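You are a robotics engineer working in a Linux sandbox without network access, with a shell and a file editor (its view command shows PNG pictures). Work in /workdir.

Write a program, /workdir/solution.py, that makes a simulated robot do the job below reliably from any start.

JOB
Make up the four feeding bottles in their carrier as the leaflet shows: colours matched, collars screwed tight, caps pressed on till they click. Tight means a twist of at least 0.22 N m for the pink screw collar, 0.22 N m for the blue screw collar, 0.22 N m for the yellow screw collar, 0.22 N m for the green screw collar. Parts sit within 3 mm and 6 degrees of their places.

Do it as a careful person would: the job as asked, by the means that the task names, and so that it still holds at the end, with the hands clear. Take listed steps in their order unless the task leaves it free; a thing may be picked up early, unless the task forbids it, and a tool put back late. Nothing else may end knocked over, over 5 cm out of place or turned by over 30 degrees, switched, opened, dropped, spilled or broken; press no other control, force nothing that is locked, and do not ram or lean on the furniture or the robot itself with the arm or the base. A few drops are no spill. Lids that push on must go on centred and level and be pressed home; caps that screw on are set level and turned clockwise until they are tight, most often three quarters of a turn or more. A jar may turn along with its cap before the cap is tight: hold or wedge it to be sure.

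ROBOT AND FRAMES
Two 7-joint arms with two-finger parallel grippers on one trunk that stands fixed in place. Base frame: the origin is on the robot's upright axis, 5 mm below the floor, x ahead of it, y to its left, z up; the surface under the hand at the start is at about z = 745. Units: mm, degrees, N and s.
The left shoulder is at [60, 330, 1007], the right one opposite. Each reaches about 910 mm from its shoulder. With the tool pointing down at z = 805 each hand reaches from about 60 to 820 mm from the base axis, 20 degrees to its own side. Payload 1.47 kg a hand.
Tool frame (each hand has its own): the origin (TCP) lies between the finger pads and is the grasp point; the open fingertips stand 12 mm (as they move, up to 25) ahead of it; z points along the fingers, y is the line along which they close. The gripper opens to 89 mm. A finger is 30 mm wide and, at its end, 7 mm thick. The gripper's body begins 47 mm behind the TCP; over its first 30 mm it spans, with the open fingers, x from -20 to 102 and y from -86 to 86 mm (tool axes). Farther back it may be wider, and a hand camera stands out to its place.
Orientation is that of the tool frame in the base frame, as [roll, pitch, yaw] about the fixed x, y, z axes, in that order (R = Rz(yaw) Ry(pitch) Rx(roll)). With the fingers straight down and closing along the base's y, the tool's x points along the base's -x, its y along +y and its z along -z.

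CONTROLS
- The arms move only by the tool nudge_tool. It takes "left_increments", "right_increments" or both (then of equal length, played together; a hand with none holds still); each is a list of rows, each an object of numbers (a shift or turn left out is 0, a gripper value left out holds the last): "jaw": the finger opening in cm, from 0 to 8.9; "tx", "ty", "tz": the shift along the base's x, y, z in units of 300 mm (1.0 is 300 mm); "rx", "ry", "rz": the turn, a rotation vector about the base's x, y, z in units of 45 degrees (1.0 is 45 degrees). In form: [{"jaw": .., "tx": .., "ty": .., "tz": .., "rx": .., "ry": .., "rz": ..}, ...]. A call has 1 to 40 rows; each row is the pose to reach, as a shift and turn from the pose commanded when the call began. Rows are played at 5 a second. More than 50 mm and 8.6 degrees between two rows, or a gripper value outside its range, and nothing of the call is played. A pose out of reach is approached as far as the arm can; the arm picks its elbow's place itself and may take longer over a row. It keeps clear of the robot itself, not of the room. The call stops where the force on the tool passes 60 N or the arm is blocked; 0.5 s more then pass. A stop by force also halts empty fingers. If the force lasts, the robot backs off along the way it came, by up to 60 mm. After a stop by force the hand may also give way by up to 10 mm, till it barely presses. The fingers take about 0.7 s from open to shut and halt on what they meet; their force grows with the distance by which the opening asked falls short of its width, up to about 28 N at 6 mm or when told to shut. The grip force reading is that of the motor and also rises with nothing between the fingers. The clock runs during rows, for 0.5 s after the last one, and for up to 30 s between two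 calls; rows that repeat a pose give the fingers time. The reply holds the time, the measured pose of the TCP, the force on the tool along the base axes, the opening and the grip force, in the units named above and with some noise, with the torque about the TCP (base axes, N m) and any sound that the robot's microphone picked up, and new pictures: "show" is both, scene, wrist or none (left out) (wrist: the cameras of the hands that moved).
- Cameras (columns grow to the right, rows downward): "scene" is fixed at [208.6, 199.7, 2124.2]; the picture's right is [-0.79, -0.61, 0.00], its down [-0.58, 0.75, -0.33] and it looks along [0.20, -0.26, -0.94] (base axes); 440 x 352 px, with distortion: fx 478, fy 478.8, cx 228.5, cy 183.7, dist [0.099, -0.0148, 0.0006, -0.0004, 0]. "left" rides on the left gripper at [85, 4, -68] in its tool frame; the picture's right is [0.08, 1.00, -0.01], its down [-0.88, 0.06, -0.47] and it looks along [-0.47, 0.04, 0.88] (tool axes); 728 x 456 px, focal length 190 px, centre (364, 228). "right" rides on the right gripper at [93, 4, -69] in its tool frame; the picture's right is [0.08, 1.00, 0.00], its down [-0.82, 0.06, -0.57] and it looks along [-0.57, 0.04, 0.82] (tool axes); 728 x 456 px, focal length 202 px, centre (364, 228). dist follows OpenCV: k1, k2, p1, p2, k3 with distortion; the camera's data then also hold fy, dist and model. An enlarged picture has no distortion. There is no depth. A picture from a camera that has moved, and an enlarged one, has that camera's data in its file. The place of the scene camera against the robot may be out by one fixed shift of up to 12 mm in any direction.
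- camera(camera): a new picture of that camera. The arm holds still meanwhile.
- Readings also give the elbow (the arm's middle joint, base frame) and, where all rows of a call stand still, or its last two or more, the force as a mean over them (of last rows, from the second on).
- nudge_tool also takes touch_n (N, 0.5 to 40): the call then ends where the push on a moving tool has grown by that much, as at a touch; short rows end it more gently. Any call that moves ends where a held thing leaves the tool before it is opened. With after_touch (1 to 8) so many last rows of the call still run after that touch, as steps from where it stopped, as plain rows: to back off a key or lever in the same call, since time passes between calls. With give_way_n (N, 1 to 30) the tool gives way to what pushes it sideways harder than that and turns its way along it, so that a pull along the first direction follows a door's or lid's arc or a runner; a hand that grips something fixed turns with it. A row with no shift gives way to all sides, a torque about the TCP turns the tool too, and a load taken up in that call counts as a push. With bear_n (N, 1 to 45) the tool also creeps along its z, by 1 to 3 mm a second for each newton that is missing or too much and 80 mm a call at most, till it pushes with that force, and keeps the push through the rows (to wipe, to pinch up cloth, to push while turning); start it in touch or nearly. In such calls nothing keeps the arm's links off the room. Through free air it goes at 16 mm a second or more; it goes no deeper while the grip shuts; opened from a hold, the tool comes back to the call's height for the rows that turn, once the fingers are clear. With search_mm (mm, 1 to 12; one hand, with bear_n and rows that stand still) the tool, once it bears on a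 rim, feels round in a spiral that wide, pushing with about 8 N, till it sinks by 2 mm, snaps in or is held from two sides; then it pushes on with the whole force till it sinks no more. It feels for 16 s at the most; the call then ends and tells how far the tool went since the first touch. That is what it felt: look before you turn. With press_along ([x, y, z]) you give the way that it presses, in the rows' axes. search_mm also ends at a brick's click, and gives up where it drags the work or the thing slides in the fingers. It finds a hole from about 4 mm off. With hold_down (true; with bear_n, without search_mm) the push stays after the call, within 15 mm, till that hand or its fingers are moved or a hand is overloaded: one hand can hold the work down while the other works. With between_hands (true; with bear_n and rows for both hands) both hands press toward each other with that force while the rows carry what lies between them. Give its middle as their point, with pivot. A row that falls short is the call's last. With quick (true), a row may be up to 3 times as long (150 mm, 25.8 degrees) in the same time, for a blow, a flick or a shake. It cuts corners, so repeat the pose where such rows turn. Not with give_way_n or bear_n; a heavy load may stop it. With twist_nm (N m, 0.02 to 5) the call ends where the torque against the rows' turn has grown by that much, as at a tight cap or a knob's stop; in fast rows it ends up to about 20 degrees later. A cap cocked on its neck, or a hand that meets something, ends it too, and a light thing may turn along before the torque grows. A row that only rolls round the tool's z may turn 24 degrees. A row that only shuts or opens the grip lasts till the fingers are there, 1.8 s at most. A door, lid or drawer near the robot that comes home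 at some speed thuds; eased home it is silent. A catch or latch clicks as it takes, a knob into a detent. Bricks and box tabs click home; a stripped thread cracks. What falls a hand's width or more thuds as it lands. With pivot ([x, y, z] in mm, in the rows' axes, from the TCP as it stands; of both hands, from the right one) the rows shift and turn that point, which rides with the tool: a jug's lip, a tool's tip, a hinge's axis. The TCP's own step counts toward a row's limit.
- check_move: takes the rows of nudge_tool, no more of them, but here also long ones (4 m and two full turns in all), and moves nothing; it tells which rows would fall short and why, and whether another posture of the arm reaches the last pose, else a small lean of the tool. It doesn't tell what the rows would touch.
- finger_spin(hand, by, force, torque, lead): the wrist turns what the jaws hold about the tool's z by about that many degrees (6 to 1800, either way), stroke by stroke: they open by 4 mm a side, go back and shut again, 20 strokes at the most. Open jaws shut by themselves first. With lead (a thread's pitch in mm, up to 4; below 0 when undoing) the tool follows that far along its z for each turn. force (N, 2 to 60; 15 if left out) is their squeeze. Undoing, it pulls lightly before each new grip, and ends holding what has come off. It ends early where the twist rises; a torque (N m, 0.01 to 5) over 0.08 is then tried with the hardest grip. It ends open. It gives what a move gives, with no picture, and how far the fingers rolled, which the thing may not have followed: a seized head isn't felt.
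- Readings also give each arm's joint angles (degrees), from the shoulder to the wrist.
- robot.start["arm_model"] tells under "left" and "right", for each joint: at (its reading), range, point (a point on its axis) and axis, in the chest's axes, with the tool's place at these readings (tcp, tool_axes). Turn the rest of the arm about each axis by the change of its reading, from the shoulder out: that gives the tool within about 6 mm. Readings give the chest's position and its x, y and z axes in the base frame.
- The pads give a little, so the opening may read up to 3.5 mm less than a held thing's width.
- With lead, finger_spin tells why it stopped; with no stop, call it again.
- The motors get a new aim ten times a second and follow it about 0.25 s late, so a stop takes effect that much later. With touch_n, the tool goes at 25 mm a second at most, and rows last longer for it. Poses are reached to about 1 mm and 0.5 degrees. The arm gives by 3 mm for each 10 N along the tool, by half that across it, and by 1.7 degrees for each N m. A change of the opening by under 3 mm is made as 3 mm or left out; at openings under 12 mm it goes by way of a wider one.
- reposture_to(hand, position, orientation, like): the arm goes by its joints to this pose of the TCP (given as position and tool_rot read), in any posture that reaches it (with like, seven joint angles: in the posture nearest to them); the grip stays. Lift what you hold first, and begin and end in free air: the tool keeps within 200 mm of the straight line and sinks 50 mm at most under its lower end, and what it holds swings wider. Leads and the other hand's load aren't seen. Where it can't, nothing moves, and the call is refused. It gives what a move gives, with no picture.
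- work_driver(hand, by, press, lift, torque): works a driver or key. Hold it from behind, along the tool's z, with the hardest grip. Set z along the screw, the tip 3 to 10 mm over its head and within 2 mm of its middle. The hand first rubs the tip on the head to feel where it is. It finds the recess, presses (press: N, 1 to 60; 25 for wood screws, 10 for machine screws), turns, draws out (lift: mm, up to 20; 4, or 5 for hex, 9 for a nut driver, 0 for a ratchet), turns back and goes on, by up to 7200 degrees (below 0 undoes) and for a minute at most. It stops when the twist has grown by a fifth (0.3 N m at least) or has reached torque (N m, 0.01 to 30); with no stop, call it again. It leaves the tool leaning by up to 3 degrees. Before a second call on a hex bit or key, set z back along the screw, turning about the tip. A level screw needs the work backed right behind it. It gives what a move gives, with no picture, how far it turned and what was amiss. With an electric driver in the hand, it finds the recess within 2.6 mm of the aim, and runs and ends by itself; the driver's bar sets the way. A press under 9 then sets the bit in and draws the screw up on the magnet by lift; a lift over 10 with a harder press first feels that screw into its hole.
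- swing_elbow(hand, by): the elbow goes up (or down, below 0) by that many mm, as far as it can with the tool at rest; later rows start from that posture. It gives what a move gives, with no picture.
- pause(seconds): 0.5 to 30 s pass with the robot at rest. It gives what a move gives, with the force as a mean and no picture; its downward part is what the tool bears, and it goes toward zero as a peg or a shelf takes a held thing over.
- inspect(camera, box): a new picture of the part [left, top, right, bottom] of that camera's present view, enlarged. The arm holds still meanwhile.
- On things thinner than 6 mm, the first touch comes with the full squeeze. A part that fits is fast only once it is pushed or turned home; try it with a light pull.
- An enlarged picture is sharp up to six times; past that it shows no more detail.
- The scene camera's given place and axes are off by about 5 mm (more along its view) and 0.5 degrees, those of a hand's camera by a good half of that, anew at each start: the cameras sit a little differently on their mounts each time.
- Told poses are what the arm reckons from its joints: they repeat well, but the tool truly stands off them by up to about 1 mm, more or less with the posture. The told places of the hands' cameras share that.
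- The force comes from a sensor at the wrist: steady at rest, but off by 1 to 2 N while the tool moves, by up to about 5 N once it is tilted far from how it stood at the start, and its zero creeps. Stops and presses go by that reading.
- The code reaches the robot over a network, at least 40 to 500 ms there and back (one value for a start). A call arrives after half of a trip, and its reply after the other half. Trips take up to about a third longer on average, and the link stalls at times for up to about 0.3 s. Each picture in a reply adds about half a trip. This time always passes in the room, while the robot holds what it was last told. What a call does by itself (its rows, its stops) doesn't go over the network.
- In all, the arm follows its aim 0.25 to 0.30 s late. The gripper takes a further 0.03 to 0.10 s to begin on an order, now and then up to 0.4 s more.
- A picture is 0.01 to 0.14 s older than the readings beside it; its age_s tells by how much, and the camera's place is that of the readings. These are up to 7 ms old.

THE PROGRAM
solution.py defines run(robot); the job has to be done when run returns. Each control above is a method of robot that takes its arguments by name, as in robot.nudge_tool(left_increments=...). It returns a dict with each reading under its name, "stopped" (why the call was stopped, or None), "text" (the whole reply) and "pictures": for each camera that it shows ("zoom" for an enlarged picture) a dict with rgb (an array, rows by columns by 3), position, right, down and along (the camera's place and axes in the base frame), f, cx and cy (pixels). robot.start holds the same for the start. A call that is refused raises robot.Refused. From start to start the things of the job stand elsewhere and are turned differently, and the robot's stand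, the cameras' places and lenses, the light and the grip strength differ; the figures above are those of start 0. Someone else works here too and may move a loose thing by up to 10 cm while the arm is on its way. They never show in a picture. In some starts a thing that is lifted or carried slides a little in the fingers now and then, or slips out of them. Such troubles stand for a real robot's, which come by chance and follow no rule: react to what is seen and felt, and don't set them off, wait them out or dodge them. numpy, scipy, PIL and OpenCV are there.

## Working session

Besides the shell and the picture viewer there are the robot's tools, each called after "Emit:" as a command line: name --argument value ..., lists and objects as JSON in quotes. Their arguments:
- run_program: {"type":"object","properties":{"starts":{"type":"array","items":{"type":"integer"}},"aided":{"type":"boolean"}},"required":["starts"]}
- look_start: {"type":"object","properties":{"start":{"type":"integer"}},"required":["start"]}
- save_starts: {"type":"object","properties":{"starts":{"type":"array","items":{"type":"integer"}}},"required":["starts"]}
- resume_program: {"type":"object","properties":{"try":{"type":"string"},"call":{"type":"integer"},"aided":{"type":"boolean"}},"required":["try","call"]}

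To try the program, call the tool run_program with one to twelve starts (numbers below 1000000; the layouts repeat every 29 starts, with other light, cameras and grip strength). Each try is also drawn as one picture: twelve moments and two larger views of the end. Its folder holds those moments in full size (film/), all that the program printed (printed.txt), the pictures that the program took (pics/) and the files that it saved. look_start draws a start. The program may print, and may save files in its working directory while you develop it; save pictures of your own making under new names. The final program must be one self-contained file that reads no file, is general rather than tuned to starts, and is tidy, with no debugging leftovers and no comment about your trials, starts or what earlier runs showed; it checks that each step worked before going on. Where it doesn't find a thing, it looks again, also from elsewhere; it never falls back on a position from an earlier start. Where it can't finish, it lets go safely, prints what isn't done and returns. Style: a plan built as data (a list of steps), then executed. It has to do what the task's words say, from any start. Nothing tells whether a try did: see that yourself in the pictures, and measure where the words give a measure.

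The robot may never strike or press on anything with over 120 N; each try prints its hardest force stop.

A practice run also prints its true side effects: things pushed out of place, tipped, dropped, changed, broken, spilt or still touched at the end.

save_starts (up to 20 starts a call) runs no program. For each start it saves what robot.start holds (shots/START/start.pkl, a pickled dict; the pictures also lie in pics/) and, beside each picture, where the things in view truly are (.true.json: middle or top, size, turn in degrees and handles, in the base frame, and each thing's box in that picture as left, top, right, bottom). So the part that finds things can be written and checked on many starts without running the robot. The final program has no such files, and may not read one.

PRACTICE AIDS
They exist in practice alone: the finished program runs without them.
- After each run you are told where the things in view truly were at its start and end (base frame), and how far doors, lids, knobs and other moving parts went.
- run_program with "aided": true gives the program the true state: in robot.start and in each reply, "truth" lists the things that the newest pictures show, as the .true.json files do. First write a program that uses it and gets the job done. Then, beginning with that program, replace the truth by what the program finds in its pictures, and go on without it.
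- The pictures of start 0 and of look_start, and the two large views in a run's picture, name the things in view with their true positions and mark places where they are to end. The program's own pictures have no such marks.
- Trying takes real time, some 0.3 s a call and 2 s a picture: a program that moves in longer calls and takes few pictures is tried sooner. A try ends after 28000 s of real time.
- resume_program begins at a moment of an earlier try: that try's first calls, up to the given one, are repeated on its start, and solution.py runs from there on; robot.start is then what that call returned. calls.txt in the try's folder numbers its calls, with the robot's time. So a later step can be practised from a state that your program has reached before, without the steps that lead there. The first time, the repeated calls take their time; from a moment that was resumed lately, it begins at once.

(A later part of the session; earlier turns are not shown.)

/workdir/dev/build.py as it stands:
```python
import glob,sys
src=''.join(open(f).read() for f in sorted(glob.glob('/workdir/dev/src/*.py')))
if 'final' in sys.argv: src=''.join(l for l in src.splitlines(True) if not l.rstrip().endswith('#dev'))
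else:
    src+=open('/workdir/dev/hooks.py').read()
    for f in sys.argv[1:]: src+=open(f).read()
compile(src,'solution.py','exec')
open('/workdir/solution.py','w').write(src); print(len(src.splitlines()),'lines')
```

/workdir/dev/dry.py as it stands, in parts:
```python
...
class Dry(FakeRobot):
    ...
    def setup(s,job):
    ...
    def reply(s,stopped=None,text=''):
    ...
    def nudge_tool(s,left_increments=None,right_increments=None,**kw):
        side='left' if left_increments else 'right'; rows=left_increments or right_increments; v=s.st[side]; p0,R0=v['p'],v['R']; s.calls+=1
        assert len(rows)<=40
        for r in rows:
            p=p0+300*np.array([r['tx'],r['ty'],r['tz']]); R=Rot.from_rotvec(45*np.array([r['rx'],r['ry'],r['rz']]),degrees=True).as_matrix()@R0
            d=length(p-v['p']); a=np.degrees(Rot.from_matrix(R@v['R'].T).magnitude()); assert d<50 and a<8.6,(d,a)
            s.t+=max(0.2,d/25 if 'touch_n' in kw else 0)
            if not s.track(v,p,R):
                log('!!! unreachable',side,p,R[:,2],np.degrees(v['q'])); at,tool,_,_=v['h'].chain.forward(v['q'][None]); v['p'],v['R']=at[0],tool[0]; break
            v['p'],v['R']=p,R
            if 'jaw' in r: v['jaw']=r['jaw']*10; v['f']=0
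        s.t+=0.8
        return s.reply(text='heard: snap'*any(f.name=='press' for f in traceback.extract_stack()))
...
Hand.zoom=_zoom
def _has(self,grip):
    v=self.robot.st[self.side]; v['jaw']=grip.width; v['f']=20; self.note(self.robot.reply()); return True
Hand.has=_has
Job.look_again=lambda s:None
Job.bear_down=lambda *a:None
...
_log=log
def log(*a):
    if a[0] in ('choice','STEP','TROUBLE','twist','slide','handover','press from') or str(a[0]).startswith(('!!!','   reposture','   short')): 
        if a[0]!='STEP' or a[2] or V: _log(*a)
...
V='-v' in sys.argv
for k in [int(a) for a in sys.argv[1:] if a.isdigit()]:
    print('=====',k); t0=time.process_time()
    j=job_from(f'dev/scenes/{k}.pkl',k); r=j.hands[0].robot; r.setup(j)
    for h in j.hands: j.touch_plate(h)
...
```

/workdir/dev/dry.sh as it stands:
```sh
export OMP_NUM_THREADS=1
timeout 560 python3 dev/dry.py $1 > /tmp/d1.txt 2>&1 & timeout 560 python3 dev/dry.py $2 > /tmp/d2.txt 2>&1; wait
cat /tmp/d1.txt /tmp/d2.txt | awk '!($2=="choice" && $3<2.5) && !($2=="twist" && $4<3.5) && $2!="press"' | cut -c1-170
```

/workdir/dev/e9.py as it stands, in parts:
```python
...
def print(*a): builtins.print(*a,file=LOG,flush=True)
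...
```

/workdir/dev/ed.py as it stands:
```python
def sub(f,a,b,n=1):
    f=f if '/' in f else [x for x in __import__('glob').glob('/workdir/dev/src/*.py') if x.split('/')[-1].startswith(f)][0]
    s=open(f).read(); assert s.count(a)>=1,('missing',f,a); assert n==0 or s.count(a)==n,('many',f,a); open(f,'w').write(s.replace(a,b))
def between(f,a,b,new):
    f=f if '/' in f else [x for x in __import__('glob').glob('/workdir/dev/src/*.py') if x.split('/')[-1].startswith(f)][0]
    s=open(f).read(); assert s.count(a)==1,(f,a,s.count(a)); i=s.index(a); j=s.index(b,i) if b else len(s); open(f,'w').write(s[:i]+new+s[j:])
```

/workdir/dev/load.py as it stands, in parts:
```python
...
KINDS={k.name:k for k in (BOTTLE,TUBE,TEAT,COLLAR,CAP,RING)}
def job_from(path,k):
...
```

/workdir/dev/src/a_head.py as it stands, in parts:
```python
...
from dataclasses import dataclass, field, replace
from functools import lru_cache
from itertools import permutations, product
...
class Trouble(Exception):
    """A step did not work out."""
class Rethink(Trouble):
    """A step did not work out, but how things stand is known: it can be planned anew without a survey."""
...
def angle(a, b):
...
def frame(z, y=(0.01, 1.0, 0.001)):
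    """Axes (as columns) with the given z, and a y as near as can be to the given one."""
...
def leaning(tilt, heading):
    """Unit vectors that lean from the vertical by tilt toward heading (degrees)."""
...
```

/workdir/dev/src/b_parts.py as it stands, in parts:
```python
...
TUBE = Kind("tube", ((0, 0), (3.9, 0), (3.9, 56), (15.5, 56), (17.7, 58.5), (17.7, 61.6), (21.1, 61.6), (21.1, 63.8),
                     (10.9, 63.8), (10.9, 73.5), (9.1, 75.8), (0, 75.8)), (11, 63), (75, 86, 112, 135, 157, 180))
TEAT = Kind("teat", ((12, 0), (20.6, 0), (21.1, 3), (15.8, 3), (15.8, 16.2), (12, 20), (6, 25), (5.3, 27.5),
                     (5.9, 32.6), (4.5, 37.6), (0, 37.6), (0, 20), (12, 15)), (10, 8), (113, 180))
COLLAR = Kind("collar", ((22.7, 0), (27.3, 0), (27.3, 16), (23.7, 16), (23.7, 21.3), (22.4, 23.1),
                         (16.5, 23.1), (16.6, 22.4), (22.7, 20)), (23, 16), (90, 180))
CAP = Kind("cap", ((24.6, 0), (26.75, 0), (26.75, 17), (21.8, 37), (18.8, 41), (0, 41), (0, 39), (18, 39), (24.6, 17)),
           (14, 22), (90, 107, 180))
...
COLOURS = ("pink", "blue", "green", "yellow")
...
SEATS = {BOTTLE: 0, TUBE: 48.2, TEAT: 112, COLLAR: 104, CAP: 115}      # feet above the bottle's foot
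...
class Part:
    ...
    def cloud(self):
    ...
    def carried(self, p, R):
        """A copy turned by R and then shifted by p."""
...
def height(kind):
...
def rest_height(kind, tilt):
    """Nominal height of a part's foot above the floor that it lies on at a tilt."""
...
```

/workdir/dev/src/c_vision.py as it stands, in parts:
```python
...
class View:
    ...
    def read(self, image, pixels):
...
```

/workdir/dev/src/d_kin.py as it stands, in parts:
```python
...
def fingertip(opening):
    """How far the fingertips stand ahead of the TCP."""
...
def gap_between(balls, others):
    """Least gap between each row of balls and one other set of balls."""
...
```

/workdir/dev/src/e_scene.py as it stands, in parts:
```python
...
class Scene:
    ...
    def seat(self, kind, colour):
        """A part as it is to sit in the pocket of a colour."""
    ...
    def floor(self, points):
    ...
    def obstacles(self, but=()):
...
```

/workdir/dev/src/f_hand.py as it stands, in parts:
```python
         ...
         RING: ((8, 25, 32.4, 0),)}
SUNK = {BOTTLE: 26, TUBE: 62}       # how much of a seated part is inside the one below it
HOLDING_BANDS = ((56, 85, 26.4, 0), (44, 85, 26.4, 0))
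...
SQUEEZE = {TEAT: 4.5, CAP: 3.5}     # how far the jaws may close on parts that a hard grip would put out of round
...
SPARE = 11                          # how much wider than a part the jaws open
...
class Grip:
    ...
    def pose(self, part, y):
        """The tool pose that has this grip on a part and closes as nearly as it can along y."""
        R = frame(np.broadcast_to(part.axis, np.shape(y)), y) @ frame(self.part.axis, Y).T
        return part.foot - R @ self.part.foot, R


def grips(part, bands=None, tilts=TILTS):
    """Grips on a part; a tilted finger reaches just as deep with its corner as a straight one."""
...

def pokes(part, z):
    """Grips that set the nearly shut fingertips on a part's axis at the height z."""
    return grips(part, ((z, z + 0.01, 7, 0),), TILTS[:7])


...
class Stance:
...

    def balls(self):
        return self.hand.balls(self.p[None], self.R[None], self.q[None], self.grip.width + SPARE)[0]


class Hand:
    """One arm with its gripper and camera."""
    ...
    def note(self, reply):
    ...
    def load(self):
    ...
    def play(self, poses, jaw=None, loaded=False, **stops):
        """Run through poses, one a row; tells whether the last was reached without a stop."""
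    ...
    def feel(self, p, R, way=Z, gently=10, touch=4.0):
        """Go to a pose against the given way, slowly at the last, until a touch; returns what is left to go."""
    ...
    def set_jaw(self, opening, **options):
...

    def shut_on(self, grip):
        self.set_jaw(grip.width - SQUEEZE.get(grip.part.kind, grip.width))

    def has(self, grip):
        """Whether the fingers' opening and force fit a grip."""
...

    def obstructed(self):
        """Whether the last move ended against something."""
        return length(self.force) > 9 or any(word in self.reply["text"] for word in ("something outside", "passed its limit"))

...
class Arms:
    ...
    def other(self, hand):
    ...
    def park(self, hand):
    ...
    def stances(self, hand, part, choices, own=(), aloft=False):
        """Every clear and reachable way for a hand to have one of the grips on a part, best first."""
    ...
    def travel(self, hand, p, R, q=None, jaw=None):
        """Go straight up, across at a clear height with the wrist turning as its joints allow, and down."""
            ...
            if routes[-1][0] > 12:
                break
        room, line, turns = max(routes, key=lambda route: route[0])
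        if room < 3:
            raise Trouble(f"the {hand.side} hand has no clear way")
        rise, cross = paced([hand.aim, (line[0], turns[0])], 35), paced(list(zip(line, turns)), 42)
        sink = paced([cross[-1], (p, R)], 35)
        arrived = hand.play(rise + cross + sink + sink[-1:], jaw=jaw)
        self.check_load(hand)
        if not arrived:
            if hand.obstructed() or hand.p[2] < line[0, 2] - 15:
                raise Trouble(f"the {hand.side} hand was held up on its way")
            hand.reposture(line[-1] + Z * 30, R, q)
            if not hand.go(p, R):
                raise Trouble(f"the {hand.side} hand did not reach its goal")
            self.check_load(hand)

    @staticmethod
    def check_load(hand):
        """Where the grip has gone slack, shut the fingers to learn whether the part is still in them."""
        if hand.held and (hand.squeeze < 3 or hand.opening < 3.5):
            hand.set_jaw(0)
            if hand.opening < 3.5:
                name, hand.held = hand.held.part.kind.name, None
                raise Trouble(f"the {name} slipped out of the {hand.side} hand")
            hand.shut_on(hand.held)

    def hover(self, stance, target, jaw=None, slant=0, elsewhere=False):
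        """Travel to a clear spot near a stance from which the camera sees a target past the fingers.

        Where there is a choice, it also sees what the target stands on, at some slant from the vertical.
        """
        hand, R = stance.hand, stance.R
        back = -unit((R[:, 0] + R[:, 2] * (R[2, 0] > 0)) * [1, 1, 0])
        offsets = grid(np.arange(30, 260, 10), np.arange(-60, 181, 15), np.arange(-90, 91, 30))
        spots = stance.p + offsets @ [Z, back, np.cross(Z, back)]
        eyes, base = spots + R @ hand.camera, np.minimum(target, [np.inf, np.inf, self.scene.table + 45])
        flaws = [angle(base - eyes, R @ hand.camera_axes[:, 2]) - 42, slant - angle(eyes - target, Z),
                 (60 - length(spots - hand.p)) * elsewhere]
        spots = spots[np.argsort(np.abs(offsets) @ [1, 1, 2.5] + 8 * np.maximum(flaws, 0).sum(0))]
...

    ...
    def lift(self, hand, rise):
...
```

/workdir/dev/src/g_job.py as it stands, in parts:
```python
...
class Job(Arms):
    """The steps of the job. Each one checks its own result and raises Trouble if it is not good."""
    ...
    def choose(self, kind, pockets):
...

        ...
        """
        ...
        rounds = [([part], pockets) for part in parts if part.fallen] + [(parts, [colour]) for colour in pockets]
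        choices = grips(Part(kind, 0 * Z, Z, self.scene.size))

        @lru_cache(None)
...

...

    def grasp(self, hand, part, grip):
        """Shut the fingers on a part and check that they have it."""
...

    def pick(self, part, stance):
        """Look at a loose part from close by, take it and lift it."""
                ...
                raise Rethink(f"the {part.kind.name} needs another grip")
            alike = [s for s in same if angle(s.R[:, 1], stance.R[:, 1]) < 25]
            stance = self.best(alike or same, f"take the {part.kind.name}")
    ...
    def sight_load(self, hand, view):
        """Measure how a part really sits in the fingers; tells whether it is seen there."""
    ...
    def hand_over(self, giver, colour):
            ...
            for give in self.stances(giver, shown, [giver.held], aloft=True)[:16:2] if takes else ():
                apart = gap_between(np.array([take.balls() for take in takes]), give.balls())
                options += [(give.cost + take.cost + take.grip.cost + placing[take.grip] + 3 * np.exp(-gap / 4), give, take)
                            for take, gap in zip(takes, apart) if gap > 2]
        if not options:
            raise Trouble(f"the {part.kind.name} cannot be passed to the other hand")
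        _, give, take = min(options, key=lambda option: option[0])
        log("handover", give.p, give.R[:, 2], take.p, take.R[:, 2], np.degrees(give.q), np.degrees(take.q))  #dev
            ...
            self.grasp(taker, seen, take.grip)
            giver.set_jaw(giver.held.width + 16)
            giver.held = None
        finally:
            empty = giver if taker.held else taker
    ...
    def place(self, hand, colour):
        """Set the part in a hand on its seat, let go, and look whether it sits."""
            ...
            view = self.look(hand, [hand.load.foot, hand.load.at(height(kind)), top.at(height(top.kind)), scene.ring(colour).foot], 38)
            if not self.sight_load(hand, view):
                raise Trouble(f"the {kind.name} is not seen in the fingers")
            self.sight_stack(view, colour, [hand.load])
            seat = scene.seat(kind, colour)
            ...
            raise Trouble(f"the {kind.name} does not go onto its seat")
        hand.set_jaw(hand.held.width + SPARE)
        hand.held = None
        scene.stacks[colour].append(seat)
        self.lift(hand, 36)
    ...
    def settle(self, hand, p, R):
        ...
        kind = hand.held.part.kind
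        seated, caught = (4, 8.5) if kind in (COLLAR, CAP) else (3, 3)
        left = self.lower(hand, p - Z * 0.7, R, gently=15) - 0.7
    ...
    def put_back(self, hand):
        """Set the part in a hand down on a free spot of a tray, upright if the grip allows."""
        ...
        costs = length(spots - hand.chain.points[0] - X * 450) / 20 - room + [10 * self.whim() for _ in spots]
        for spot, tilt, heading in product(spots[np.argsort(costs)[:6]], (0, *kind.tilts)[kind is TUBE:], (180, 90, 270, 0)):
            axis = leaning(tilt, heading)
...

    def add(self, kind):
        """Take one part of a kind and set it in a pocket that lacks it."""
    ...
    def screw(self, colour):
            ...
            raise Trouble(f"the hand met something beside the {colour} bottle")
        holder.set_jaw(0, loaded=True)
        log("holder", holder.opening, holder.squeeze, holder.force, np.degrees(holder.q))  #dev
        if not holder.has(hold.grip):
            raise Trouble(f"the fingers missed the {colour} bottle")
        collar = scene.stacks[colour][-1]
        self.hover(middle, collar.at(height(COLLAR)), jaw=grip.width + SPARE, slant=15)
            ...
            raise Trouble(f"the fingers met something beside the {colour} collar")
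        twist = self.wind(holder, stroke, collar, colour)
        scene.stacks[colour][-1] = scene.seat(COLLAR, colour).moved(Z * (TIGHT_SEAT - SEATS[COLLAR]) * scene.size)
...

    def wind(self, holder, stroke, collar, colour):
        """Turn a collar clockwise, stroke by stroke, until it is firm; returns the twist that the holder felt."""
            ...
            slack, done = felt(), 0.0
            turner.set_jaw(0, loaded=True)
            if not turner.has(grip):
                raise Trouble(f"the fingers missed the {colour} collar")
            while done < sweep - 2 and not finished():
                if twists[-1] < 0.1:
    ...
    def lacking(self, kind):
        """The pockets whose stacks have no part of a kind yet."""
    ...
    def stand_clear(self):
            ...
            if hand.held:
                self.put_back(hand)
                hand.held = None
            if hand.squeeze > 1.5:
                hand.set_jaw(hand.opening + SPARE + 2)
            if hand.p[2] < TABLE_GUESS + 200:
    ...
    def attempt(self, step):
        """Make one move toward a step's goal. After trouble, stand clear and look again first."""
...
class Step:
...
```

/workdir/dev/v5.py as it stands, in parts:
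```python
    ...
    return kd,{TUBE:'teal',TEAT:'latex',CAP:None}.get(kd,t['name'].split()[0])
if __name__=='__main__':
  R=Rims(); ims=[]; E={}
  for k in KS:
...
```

```bash
cd /workdir && cat > /tmp/e.py <<'E'
exec(open('dev/ed.py').read())
sub('f','''SUNK = {''','''ENDS = {TUBE: (56, 75.8, 4.3), COLLAR: (0, 23.1, 5), CAP: (0, 41, 0)}    # faces to pinch, and the radius reached
SUNK = {''')
sub('f','''        R = frame(np.broadcast_to(part.axis, np.shape(y)), y) @ frame(self.part.axis, Y).T
''','''        across = X if abs(self.part.axis[1]) > 0.7 else Y
        R = frame(np.broadcast_to(part.axis, np.shape(y)), y) @ frame(self.part.axis, across).T
''')
sub('f','"""The tool pose that has this grip on a part and closes as nearly as it can along y."""','"""The tool pose that has this grip on a part, with the tool axis that crosses the part nearest to y."""')
sub('f','''def pokes(''','''def end_grips(part):
    """Grips that close along a part's axis; they only serve to get it out of an awkward place."""
    if part.kind not in ENDS:
        return []
    low, high, radius = np.multiply(ENDS[part.kind], part.size)
    return [Grip(replace(part, foot=np.array([x, -side * (low + high) / 2, fingertip(high - low) + radius]), axis=side * Y),
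                 high - low, 3 + abs(x) / 16, np.inf) for side, x in product((1, -1), (0, 8, -8))]


def pokes(''')
between('f','    def shut_on','    def obstructed','''    def shut_on(self, grip, **options):
        """Shut the fingers for a grip, and open them again if their opening and force do not fit it."""
        squeeze = SQUEEZE.get(grip.part.kind)
        self.set_jaw(grip.width - squeeze if squeeze else 0, **options)
        log("grasp", grip.part.kind.name, "width %.1f opening %.1f force %.1f" % (grip.width, self.opening, self.squeeze)) if not options else 0  #dev
        if not (self.opening < grip.width + 2 if squeeze else abs(self.opening - grip.width) < 4.5 and self.squeeze > 8):
            self.set_jaw(max(grip.width, self.opening) + SPARE)
            raise Trouble(f"the fingers missed the {grip.part.kind.name}")

    def let_go(self):
        self.set_jaw(self.held.width + SPARE + 1)
        self.held = None

    def check_load(self, doubt=False):
        """At any sign that a held part is gone, shut the fingers right up to learn whether it is."""
        signs = doubt or self.opening < 3.5 or any(word in self.reply["text"] for word in ("left the tool", "thud"))
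        if self.held and signs:
            self.set_jaw(0)
            if self.opening < 3.5:
                name, self.held = self.held.part.kind.name, None
                raise Trouble(f"the {name} slipped out of the {self.side} hand")

''')
between('f','    @staticmethod\n    def check_load','    def hover','')
sub('f','self.check_load(hand)','hand.check_load()',0)
sub('g','self.check_load(hand)','hand.check_load()',0)
between('g','    def grasp(self','    def pick(','''    @staticmethod
    def grasp(hand, part, grip):
        hand.shut_on(grip)
        hand.held = replace(grip, part=part.carried(-hand.p @ hand.R, hand.R.T))

''')
sub('g','angle(s.R[:, 1], stance.R[:, 1]) < 25]','angle(s.R.T, stance.R.T).max() < 25]')
sub('g','''        choices = grips(Part(kind, 0 * Z, Z, self.scene.size))
''','''        model = Part(kind, 0 * Z, Z, self.scene.size)
        choices = grips(model) + end_grips(model)
''')
sub('g','''                apart = gap_between(np.array([take.balls() for take in takes]), give.balls())
''','''                apart = np.min([gap_between(np.array([take.balls(back, 4) for take in takes]), give.balls(0, 4))
                                for back in (0, 15, 40)], 0)
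''')
sub('g','for take, gap in zip(takes, apart) if gap > 2]','for take, gap in zip(takes, apart) if gap > 2.5]')
sub('f','''    def balls(self):
        return self.hand.balls(self.p[None], self.R[None], self.q[None], self.grip.width + SPARE)[0]
''','''    @cached_property
    def body(self):
        return self.hand.balls(self.p[None], self.R[None], self.q[None], self.grip.width + SPARE)[0]

    def balls(self, back=0, margin=0):
        """The hand and arm as balls, drawn back along the fingers, with a margin round all but the fingers."""
        return self.body - [*self.R[:, 2] * back, 0] + (self.body[:, 3:] > 8) * [0, 0, 0, margin]
''')
sub('a','import lru_cache','import cached_property, lru_cache')
sub('g','''            raise Trouble(f"the {part.kind.name} cannot be passed to the other hand")
''','''            self.put_back(giver)
            raise Rethink(f"the {part.kind.name} had to be laid down for another grip")
''')
sub('g','''            giver.set_jaw(giver.held.width + 16)
            giver.held = None
''','''            giver.let_go()
''')
sub('g','''            if not self.sight_load(hand, view):
''','''            if not self.sight_load(hand, view):
                hand.check_load(doubt=True)
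''')
sub('g','''        hand.set_jaw(hand.held.width + SPARE)
        hand.held = None
''','''        hand.let_go()
''')
sub('g','seated, caught = (4, 8.5) if kind in (COLLAR, CAP) else (3, 3)','seated, caught = {COLLAR: (4, 8.5), CAP: (4, 8.5), TEAT: (3, 12)}.get(kind, (3, 3))')
between('g','        for spot, tilt, heading in product(spots[np','    def add(self','''        spots = spots[np.argsort(costs)[:6]]
        leans = [*product((0, *kind.tilts)[kind is TUBE:], (180, 90, 270, 0)), *product([hand.load.tilt], range(0, 360, 45))]
        for (tilt, heading), spot in product(leans, spots):
            axis = leaning(tilt, heading)
            foot = spot + (Z * rest_height(kind, tilt) - axis * [1, 1, 0] * height(kind) / 2) * scene.size
            part = replace(hand.load, foot=foot, axis=axis)
            for stance in self.stances(hand, part, [hand.held])[:1]:
                self.park(self.other(hand))
                self.travel(hand, stance.p + Z * 130, stance.R, stance.q)
                hand.feel(stance.p - Z * 3, stance.R)
                hand.let_go()
                scene.loose.append(part)
                return self.lift(hand, 70)
        raise Trouble(f"there is no room to set the {kind.name} down")

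''')
sub('g','''        holder.set_jaw(0, loaded=True)
        log("holder", holder.opening, holder.squeeze, holder.force, np.degrees(holder.q))  #dev
        if not holder.has(hold.grip):
            raise Trouble(f"the fingers missed the {colour} bottle")
''','''        holder.shut_on(hold.grip, loaded=True)
''')
sub('g','''            turner.set_jaw(0, loaded=True)
            if not turner.has(grip):
                raise Trouble(f"the fingers missed the {colour} collar")
''','''            turner.shut_on(grip, loaded=True)
''')
sub('g','self.wind(holder, stroke, collar, colour)','self.wind(holder, stroke, collar)')
sub('g','    def wind(self, holder, stroke, collar, colour):','    @staticmethod\n    def wind(holder, stroke, collar):')
sub('g','''                hand.set_jaw(0)
                slid = hand.has(stance.grip) and hand.play(path, touch_n=12)
''','''                hand.shut_on(stance.grip)
                slid = hand.play(path, touch_n=12)
''')
sub('g','''                self.put_back(hand)
                hand.held = None
            if hand.squeeze > 1.5:
''','''                self.put_back(hand)
            if hand.squeeze > 4:
''')
between('dev/dry.py','def _has','Job.look_again','''def _has(self,grip,**k):
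    v=self.robot.st[self.side]; v['jaw']=grip.width; v['f']=20; self.note(self.robot.reply()); return True
Hand.shut_on=_has
''')
sub('dev/dry.py',"for k in [int(a)","if __name__=='__main__':\n  for k in [int(a)")
E
python3 /tmp/e.py && python3 dev/build.py && cat > dev/dry2.py <<'E'
# random fallen parts: can each be brought to its seat?
__name__='x'; exec(open('/workdir/dev/dry.py').read())
kind=KINDS[sys.argv[1]]; N=int(sys.argv[2]); only=[int(a) for a in sys.argv[3:] if a.isdigit()]
import builtins,collections
ev=[]
def log(*a):
    if a[0] in('TROUBLE','handover'): ev.append(str(a[-1])[:45] if a[0]=='TROUBLE' else 'H')
    if only and a[0] in('TROUBLE','handover','choice','!!! unreachable'): _log(*a)
if not only: print=lambda *a,**k:None
res=collections.Counter()
for n in only or range(N):
    g=np.random.default_rng(n); k=(0,1,5,7,8,14,17,18,19,23)[n%10]
    j=job_from(f'dev/scenes/{k}.pkl',k); r=j.hands[0].robot; r.setup(j); sc=j.scene; order=list(SEATS); i=order.index(kind)
    for kk in order[:i]:
        for c in COLOURS: sc.stacks[c].append(sc.seat(kk,c))
    sc.loose=[p for p in sc.loose if order.index(p.kind)>=i and not p.fallen]; mine=[p for p in sc.loose if p.kind is kind]; p=mine[g.integers(len(mine))]; sc.loose.remove(p); ob=sc.obstacles()
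    tilts={TUBE:(75,135,180),CAP:(107,180)}.get(kind,kind.tilts); tilt=tilts[n//10%len(tilts)]
    for _ in range(500):
        spot=p.foot+np.r_[g.normal(0,45,2),0]; spot[2]=sc.floor(spot); ax=leaning(tilt,g.uniform(0,360))
        q=replace(p,axis=ax,foot=spot+(Z*rest_height(kind,tilt)-ax*[1,1,0]*height(kind)/2)*sc.size)
        if ob.query(q.cloud())[0].min()>2: break
    sc.loose.append(q); ev.clear(); st=Step('x',None,Job.add,(kind,)); t0=time.process_time()
    ch=Job.choose
    def choose(self,kind,pockets):
        keep=self.scene.loose; r=ch(self,kind,pockets)
        if any(r[0] is m for m in mine): raise Trouble('NO GRIP')
        return r
    Job.choose=choose
    while len(j.lacking(kind))==4 and len(j.troubles)<4 and 'NO GRIP' not in ev: j.attempt(st)
    Job.choose=ch
    ok=len(j.lacking(kind))<4; res[tilt,ok,tuple(e[:24] for e in ev) if ok else ()]+=1
    if not ok: builtins.print(n,'scene',k,'tilt',tilt,q.middle,q.axis,ev,flush=True)
builtins.print(kind.name,*sorted(res.items()),sep='\n  ')
E
export OMP_NUM_THREADS=1; (timeout 560 python3 dev/dry2.py tube 40 > /tmp/a.txt 2>&1 &  timeout 560 python3 dev/dry2.py bottle 30 > /tmp/b.txt 2>&1; wait); cat /tmp/a.txt /tmp/b.txt | cut -c1-220
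```

```text
1871 lines
Traceback (most recent call last):
  File "/workdir/dev/dry2.py", line 2, in <module>
    __name__='x'; exec(open('/workdir/dev/dry.py').read())
                  ~~~~^^^^^^^^^^^^^^^^^^^^^^^^^^^^^^^^^^^^
  File "<string>", line 2, in <module>
  File "<string>", line 2, in <module>
  File "<string>", line 870, in <module>
AttributeError: 'NoneType' object has no attribute '__dict__'. Did you mean: '__dir__'?
Traceback (most recent call last):
  File "/workdir/dev/dry2.py", line 2, in <module>
    __name__='x'; exec(open('/workdir/dev/dry.py').read())
                  ~~~~^^^^^^^^^^^^^^^^^^^^^^^^^^^^^^^^^^^^
  File "<string>", line 2, in <module>
  File "<string>", line 2, in <module>
  File "<string>", line 870, in <module>
AttributeError: 'NoneType' object has no attribute '__dict__'. Did you mean: '__dir__'?
```

```bash
cd /workdir && ls . dev dev/src runs | head -120 && cat dev/dry.py && cat dev/dry2.py && cat dev/dry.sh
```

```text
.:
dev
pics
runs
shots
solution.py
start0

dev:
base.py
build.py
c1.py
dry.py
dry.sh
dry2.py
e1.py
e2.py
e3.py
e4.py
e5.py
e6.py
e7.py
e8.py
e9.py
ed.py
f1.py
hooks.py
kin.py
load.py
mont.py
p0.py
rect.py
scenes
shows.py
src
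survey.py
t1.py
v1.py
v2.py
v3.py
v4.py
v5.py
v6.py
v7.py
v8.py
why.py

dev/src:
a_head.py
b_parts.py
c_vision.py
d_kin.py
e_scene.py
f_hand.py
g_job.py

runs:
002_start1
004_start1
005_start2
006_start2
007_start2
008_start2
009_start1
009_start14
009_start22
009_start5
010_start2
011_start2
012_start0
012_start1
012_start14
012_start16
012_start17
012_start18
012_start19
012_start23
012_start28
012_start5
012_start7
012_start8
013_start0
013_start23
013_start7
014_start0
014_start17
014_start23
015_start0
015_start14
015_start16
015_start23
015_start5
015_start8
016_start16
017_start23
018_start16
019_start29
019_start34
019_start37
019_start43
019_start52
019_start57
# kinematic dry run: no vision, no contact
exec(open('/workdir/dev/load.py').read())
import traceback
class Dry(FakeRobot):
    def __init__(s,k):
        super().__init__(k); s.t=0; s.calls=0; s.pics=0; s.st={}
    def setup(s,job):
        s.job=job
        for h in job.hands:
            p,R,q=job.home(h); s.st[h.side]=dict(p=p,R=R,q=q,jaw=89.,f=0.,h=h); 
        for h in job.hands: h.note(s.reply()); h.aim=h.p,h.R
    def reply(s,stopped=None,text=''):
        r=dict(stopped=stopped,text=text,time_s=s.t)
        for k,v in s.st.items():
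            r.update({k+'_position':v['p'],k+'_tool_rot':Rot.from_matrix(v['R']).as_euler('xyz',degrees=True),k+'_joint angles':np.degrees(v['q']),k+'_force':[0,0,0],k+'_torque':[0,0,0],k+'_opening':v['jaw'],k+'_grip_force':v['f']})
        return r
    def track(s,v,p,R):
        c=v['h'].chain; q=v['q'][None].copy(); m=s.start['arm_model'][v['h'].side]; lo,hi=np.radians(m['range']).T
        for i in range(12):
            at,tool,pts,axes=c.forward(q)
            e=np.r_[(p-at[0])/300,Rot.from_matrix(R@tool[0].T).as_rotvec()]
            if length(e)<1e-3: break
            J=np.concatenate([np.cross(axes,at[:,None]-pts)/300,axes],2)[0]
            ea=(Chain.EASY-q[0])*np.array([0,0,.3,0,.03,.03,.02])*(i<2); q[0]=np.clip(q[0]+ea+J@np.linalg.solve(J.T@J+1e-3*np.eye(6),e-J.T@ea),lo,hi)
        v['q']=q[0]; return length(e)<0.01
    def nudge_tool(s,left_increments=None,right_increments=None,**kw):
        side='left' if left_increments else 'right'; rows=left_increments or right_increments; v=s.st[side]; p0,R0=v['p'],v['R']; s.calls+=1
        assert len(rows)<=40
        for r in rows:
            p=p0+300*np.array([r['tx'],r['ty'],r['tz']]); R=Rot.from_rotvec(45*np.array([r['rx'],r['ry'],r['rz']]),degrees=True).as_matrix()@R0
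            d=length(p-v['p']); a=np.degrees(Rot.from_matrix(R@v['R'].T).magnitude()); assert d<50 and a<8.6,(d,a)
            s.t+=max(0.2,d/25 if 'touch_n' in kw else 0)
            if not s.track(v,p,R):
                log('!!! unreachable',side,p,R[:,2],np.degrees(v['q'])); at,tool,_,_=v['h'].chain.forward(v['q'][None]); v['p'],v['R']=at[0],tool[0]; break
            v['p'],v['R']=p,R
            if 'jaw' in r: v['jaw']=r['jaw']*10; v['f']=0
        s.t+=0.8
        return s.reply(text='heard: snap'*any(f.name=='press' for f in traceback.extract_stack()))
    def reposture_to(s,hand,position,orientation,like):
        v=s.st[hand]; v['p']=np.array(position); v['R']=Rot.from_euler('xyz',orientation,degrees=True).as_matrix(); v['q']=np.radians(like); s.track(v,v['p'],v['R']); s.t+=4
        return s.reply()
def told(h,r): _S['t']=r['time_s']
def mark(job,step,tries): log('STEP',step.title,tries,'cpu %.0f'%time.process_time())
def fit(views,posed,spread,cover=()): return [replace(p,match=0.7) for p in posed(np.zeros(len(spread)))]
def shows(v,p,l=0): return True
def _zoom(self,box,blinds): self.robot.pics+=1; self.robot.t+=0.5; return None
Hand.zoom=_zoom
def _has(self,grip,**k):
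    v=self.robot.st[self.side]; v['jaw']=grip.width; v['f']=20; self.note(self.robot.reply()); return True
Hand.shut_on=_has
Job.look_again=lambda s:None
Job.bear_down=lambda *a:None
Hand.feel=(lambda f:lambda s,p,R,way=Z,gently=10,touch=4:f(s,p,R,way,gently,touch)+(5 if sys._getframe(1).f_code.co_name=='press' else 0))(Hand.feel)
Job.wind=lambda s,*a:0.6
_log=log
def log(*a):
    if a[0] in ('choice','STEP','TROUBLE','twist','slide','handover','press from') or str(a[0]).startswith(('!!!','   reposture','   short')): 
        if a[0]!='STEP' or a[2] or V: _log(*a)
FakeRobot=Dry
V='-v' in sys.argv
if __name__=='__main__':
  for k in [int(a) for a in sys.argv[1:] if a.isdigit()]:
    print('=====',k); t0=time.process_time()
    j=job_from(f'dev/scenes/{k}.pkl',k); r=j.hands[0].robot; r.setup(j)
    for h in j.hands: j.touch_plate(h)
    while (st:=next((s for s in PLAN if not s.done(j)),None)) and len(j.troubles)<2: j.attempt(st)
    print('left',len(j.left_to_do()),'sim %.0f calls %d pics %d cpu %.0f'%(r.t,r.calls,r.pics,time.process_time()-t0))
# random fallen parts: can each be brought to its seat?
__name__='x'; exec(open('/workdir/dev/dry.py').read())
kind=KINDS[sys.argv[1]]; N=int(sys.argv[2]); only=[int(a) for a in sys.argv[3:] if a.isdigit()]
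import builtins,collections
ev=[]
def log(*a):
    if a[0] in('TROUBLE','handover'): ev.append(str(a[-1])[:45] if a[0]=='TROUBLE' else 'H')
    if only and a[0] in('TROUBLE','handover','choice','!!! unreachable'): _log(*a)
if not only: print=lambda *a,**k:None
res=collections.Counter()
for n in only or range(N):
    g=np.random.default_rng(n); k=(0,1,5,7,8,14,17,18,19,23)[n%10]
    j=job_from(f'dev/scenes/{k}.pkl',k); r=j.hands[0].robot; r.setup(j); sc=j.scene; order=list(SEATS); i=order.index(kind)
    for kk in order[:i]:
        for c in COLOURS: sc.stacks[c].append(sc.seat(kk,c))
    sc.loose=[p for p in sc.loose if order.index(p.kind)>=i and not p.fallen]; mine=[p for p in sc.loose if p.kind is kind]; p=mine[g.integers(len(mine))]; sc.loose.remove(p); ob=sc.obstacles()
    tilts={TUBE:(75,135,180),CAP:(107,180)}.get(kind,kind.tilts); tilt=tilts[n//10%len(tilts)]
    for _ in range(500):
        spot=p.foot+np.r_[g.normal(0,45,2),0]; spot[2]=sc.floor(spot); ax=leaning(tilt,g.uniform(0,360))
        q=replace(p,axis=ax,foot=spot+(Z*rest_height(kind,tilt)-ax*[1,1,0]*height(kind)/2)*sc.size)
        if ob.query(q.cloud())[0].min()>2: break
    sc.loose.append(q); ev.clear(); st=Step('x',None,Job.add,(kind,)); t0=time.process_time()
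    ch=Job.choose
    def choose(self,kind,pockets):
        keep=self.scene.loose; r=ch(self,kind,pockets)
        if any(r[0] is m for m in mine): raise Trouble('NO GRIP')
        return r
    Job.choose=choose
    while len(j.lacking(kind))==4 and len(j.troubles)<4 and 'NO GRIP' not in ev: j.attempt(st)
    Job.choose=ch
    ok=len(j.lacking(kind))<4; res[tilt,ok,tuple(e[:24] for e in ev) if ok else ()]+=1
    if not ok: builtins.print(n,'scene',k,'tilt',tilt,q.middle,q.axis,ev,flush=True)
builtins.print(kind.name,*sorted(res.items()),sep='\n  ')
export OMP_NUM_THREADS=1
timeout 560 python3 dev/dry.py $1 > /tmp/d1.txt 2>&1 & timeout 560 python3 dev/dry.py $2 > /tmp/d2.txt 2>&1; wait
cat /tmp/d1.txt /tmp/d2.txt | awk '!($2=="choice" && $3<2.5) && !($2=="twist" && $4<3.5) && $2!="press"' | cut -c1-170
```

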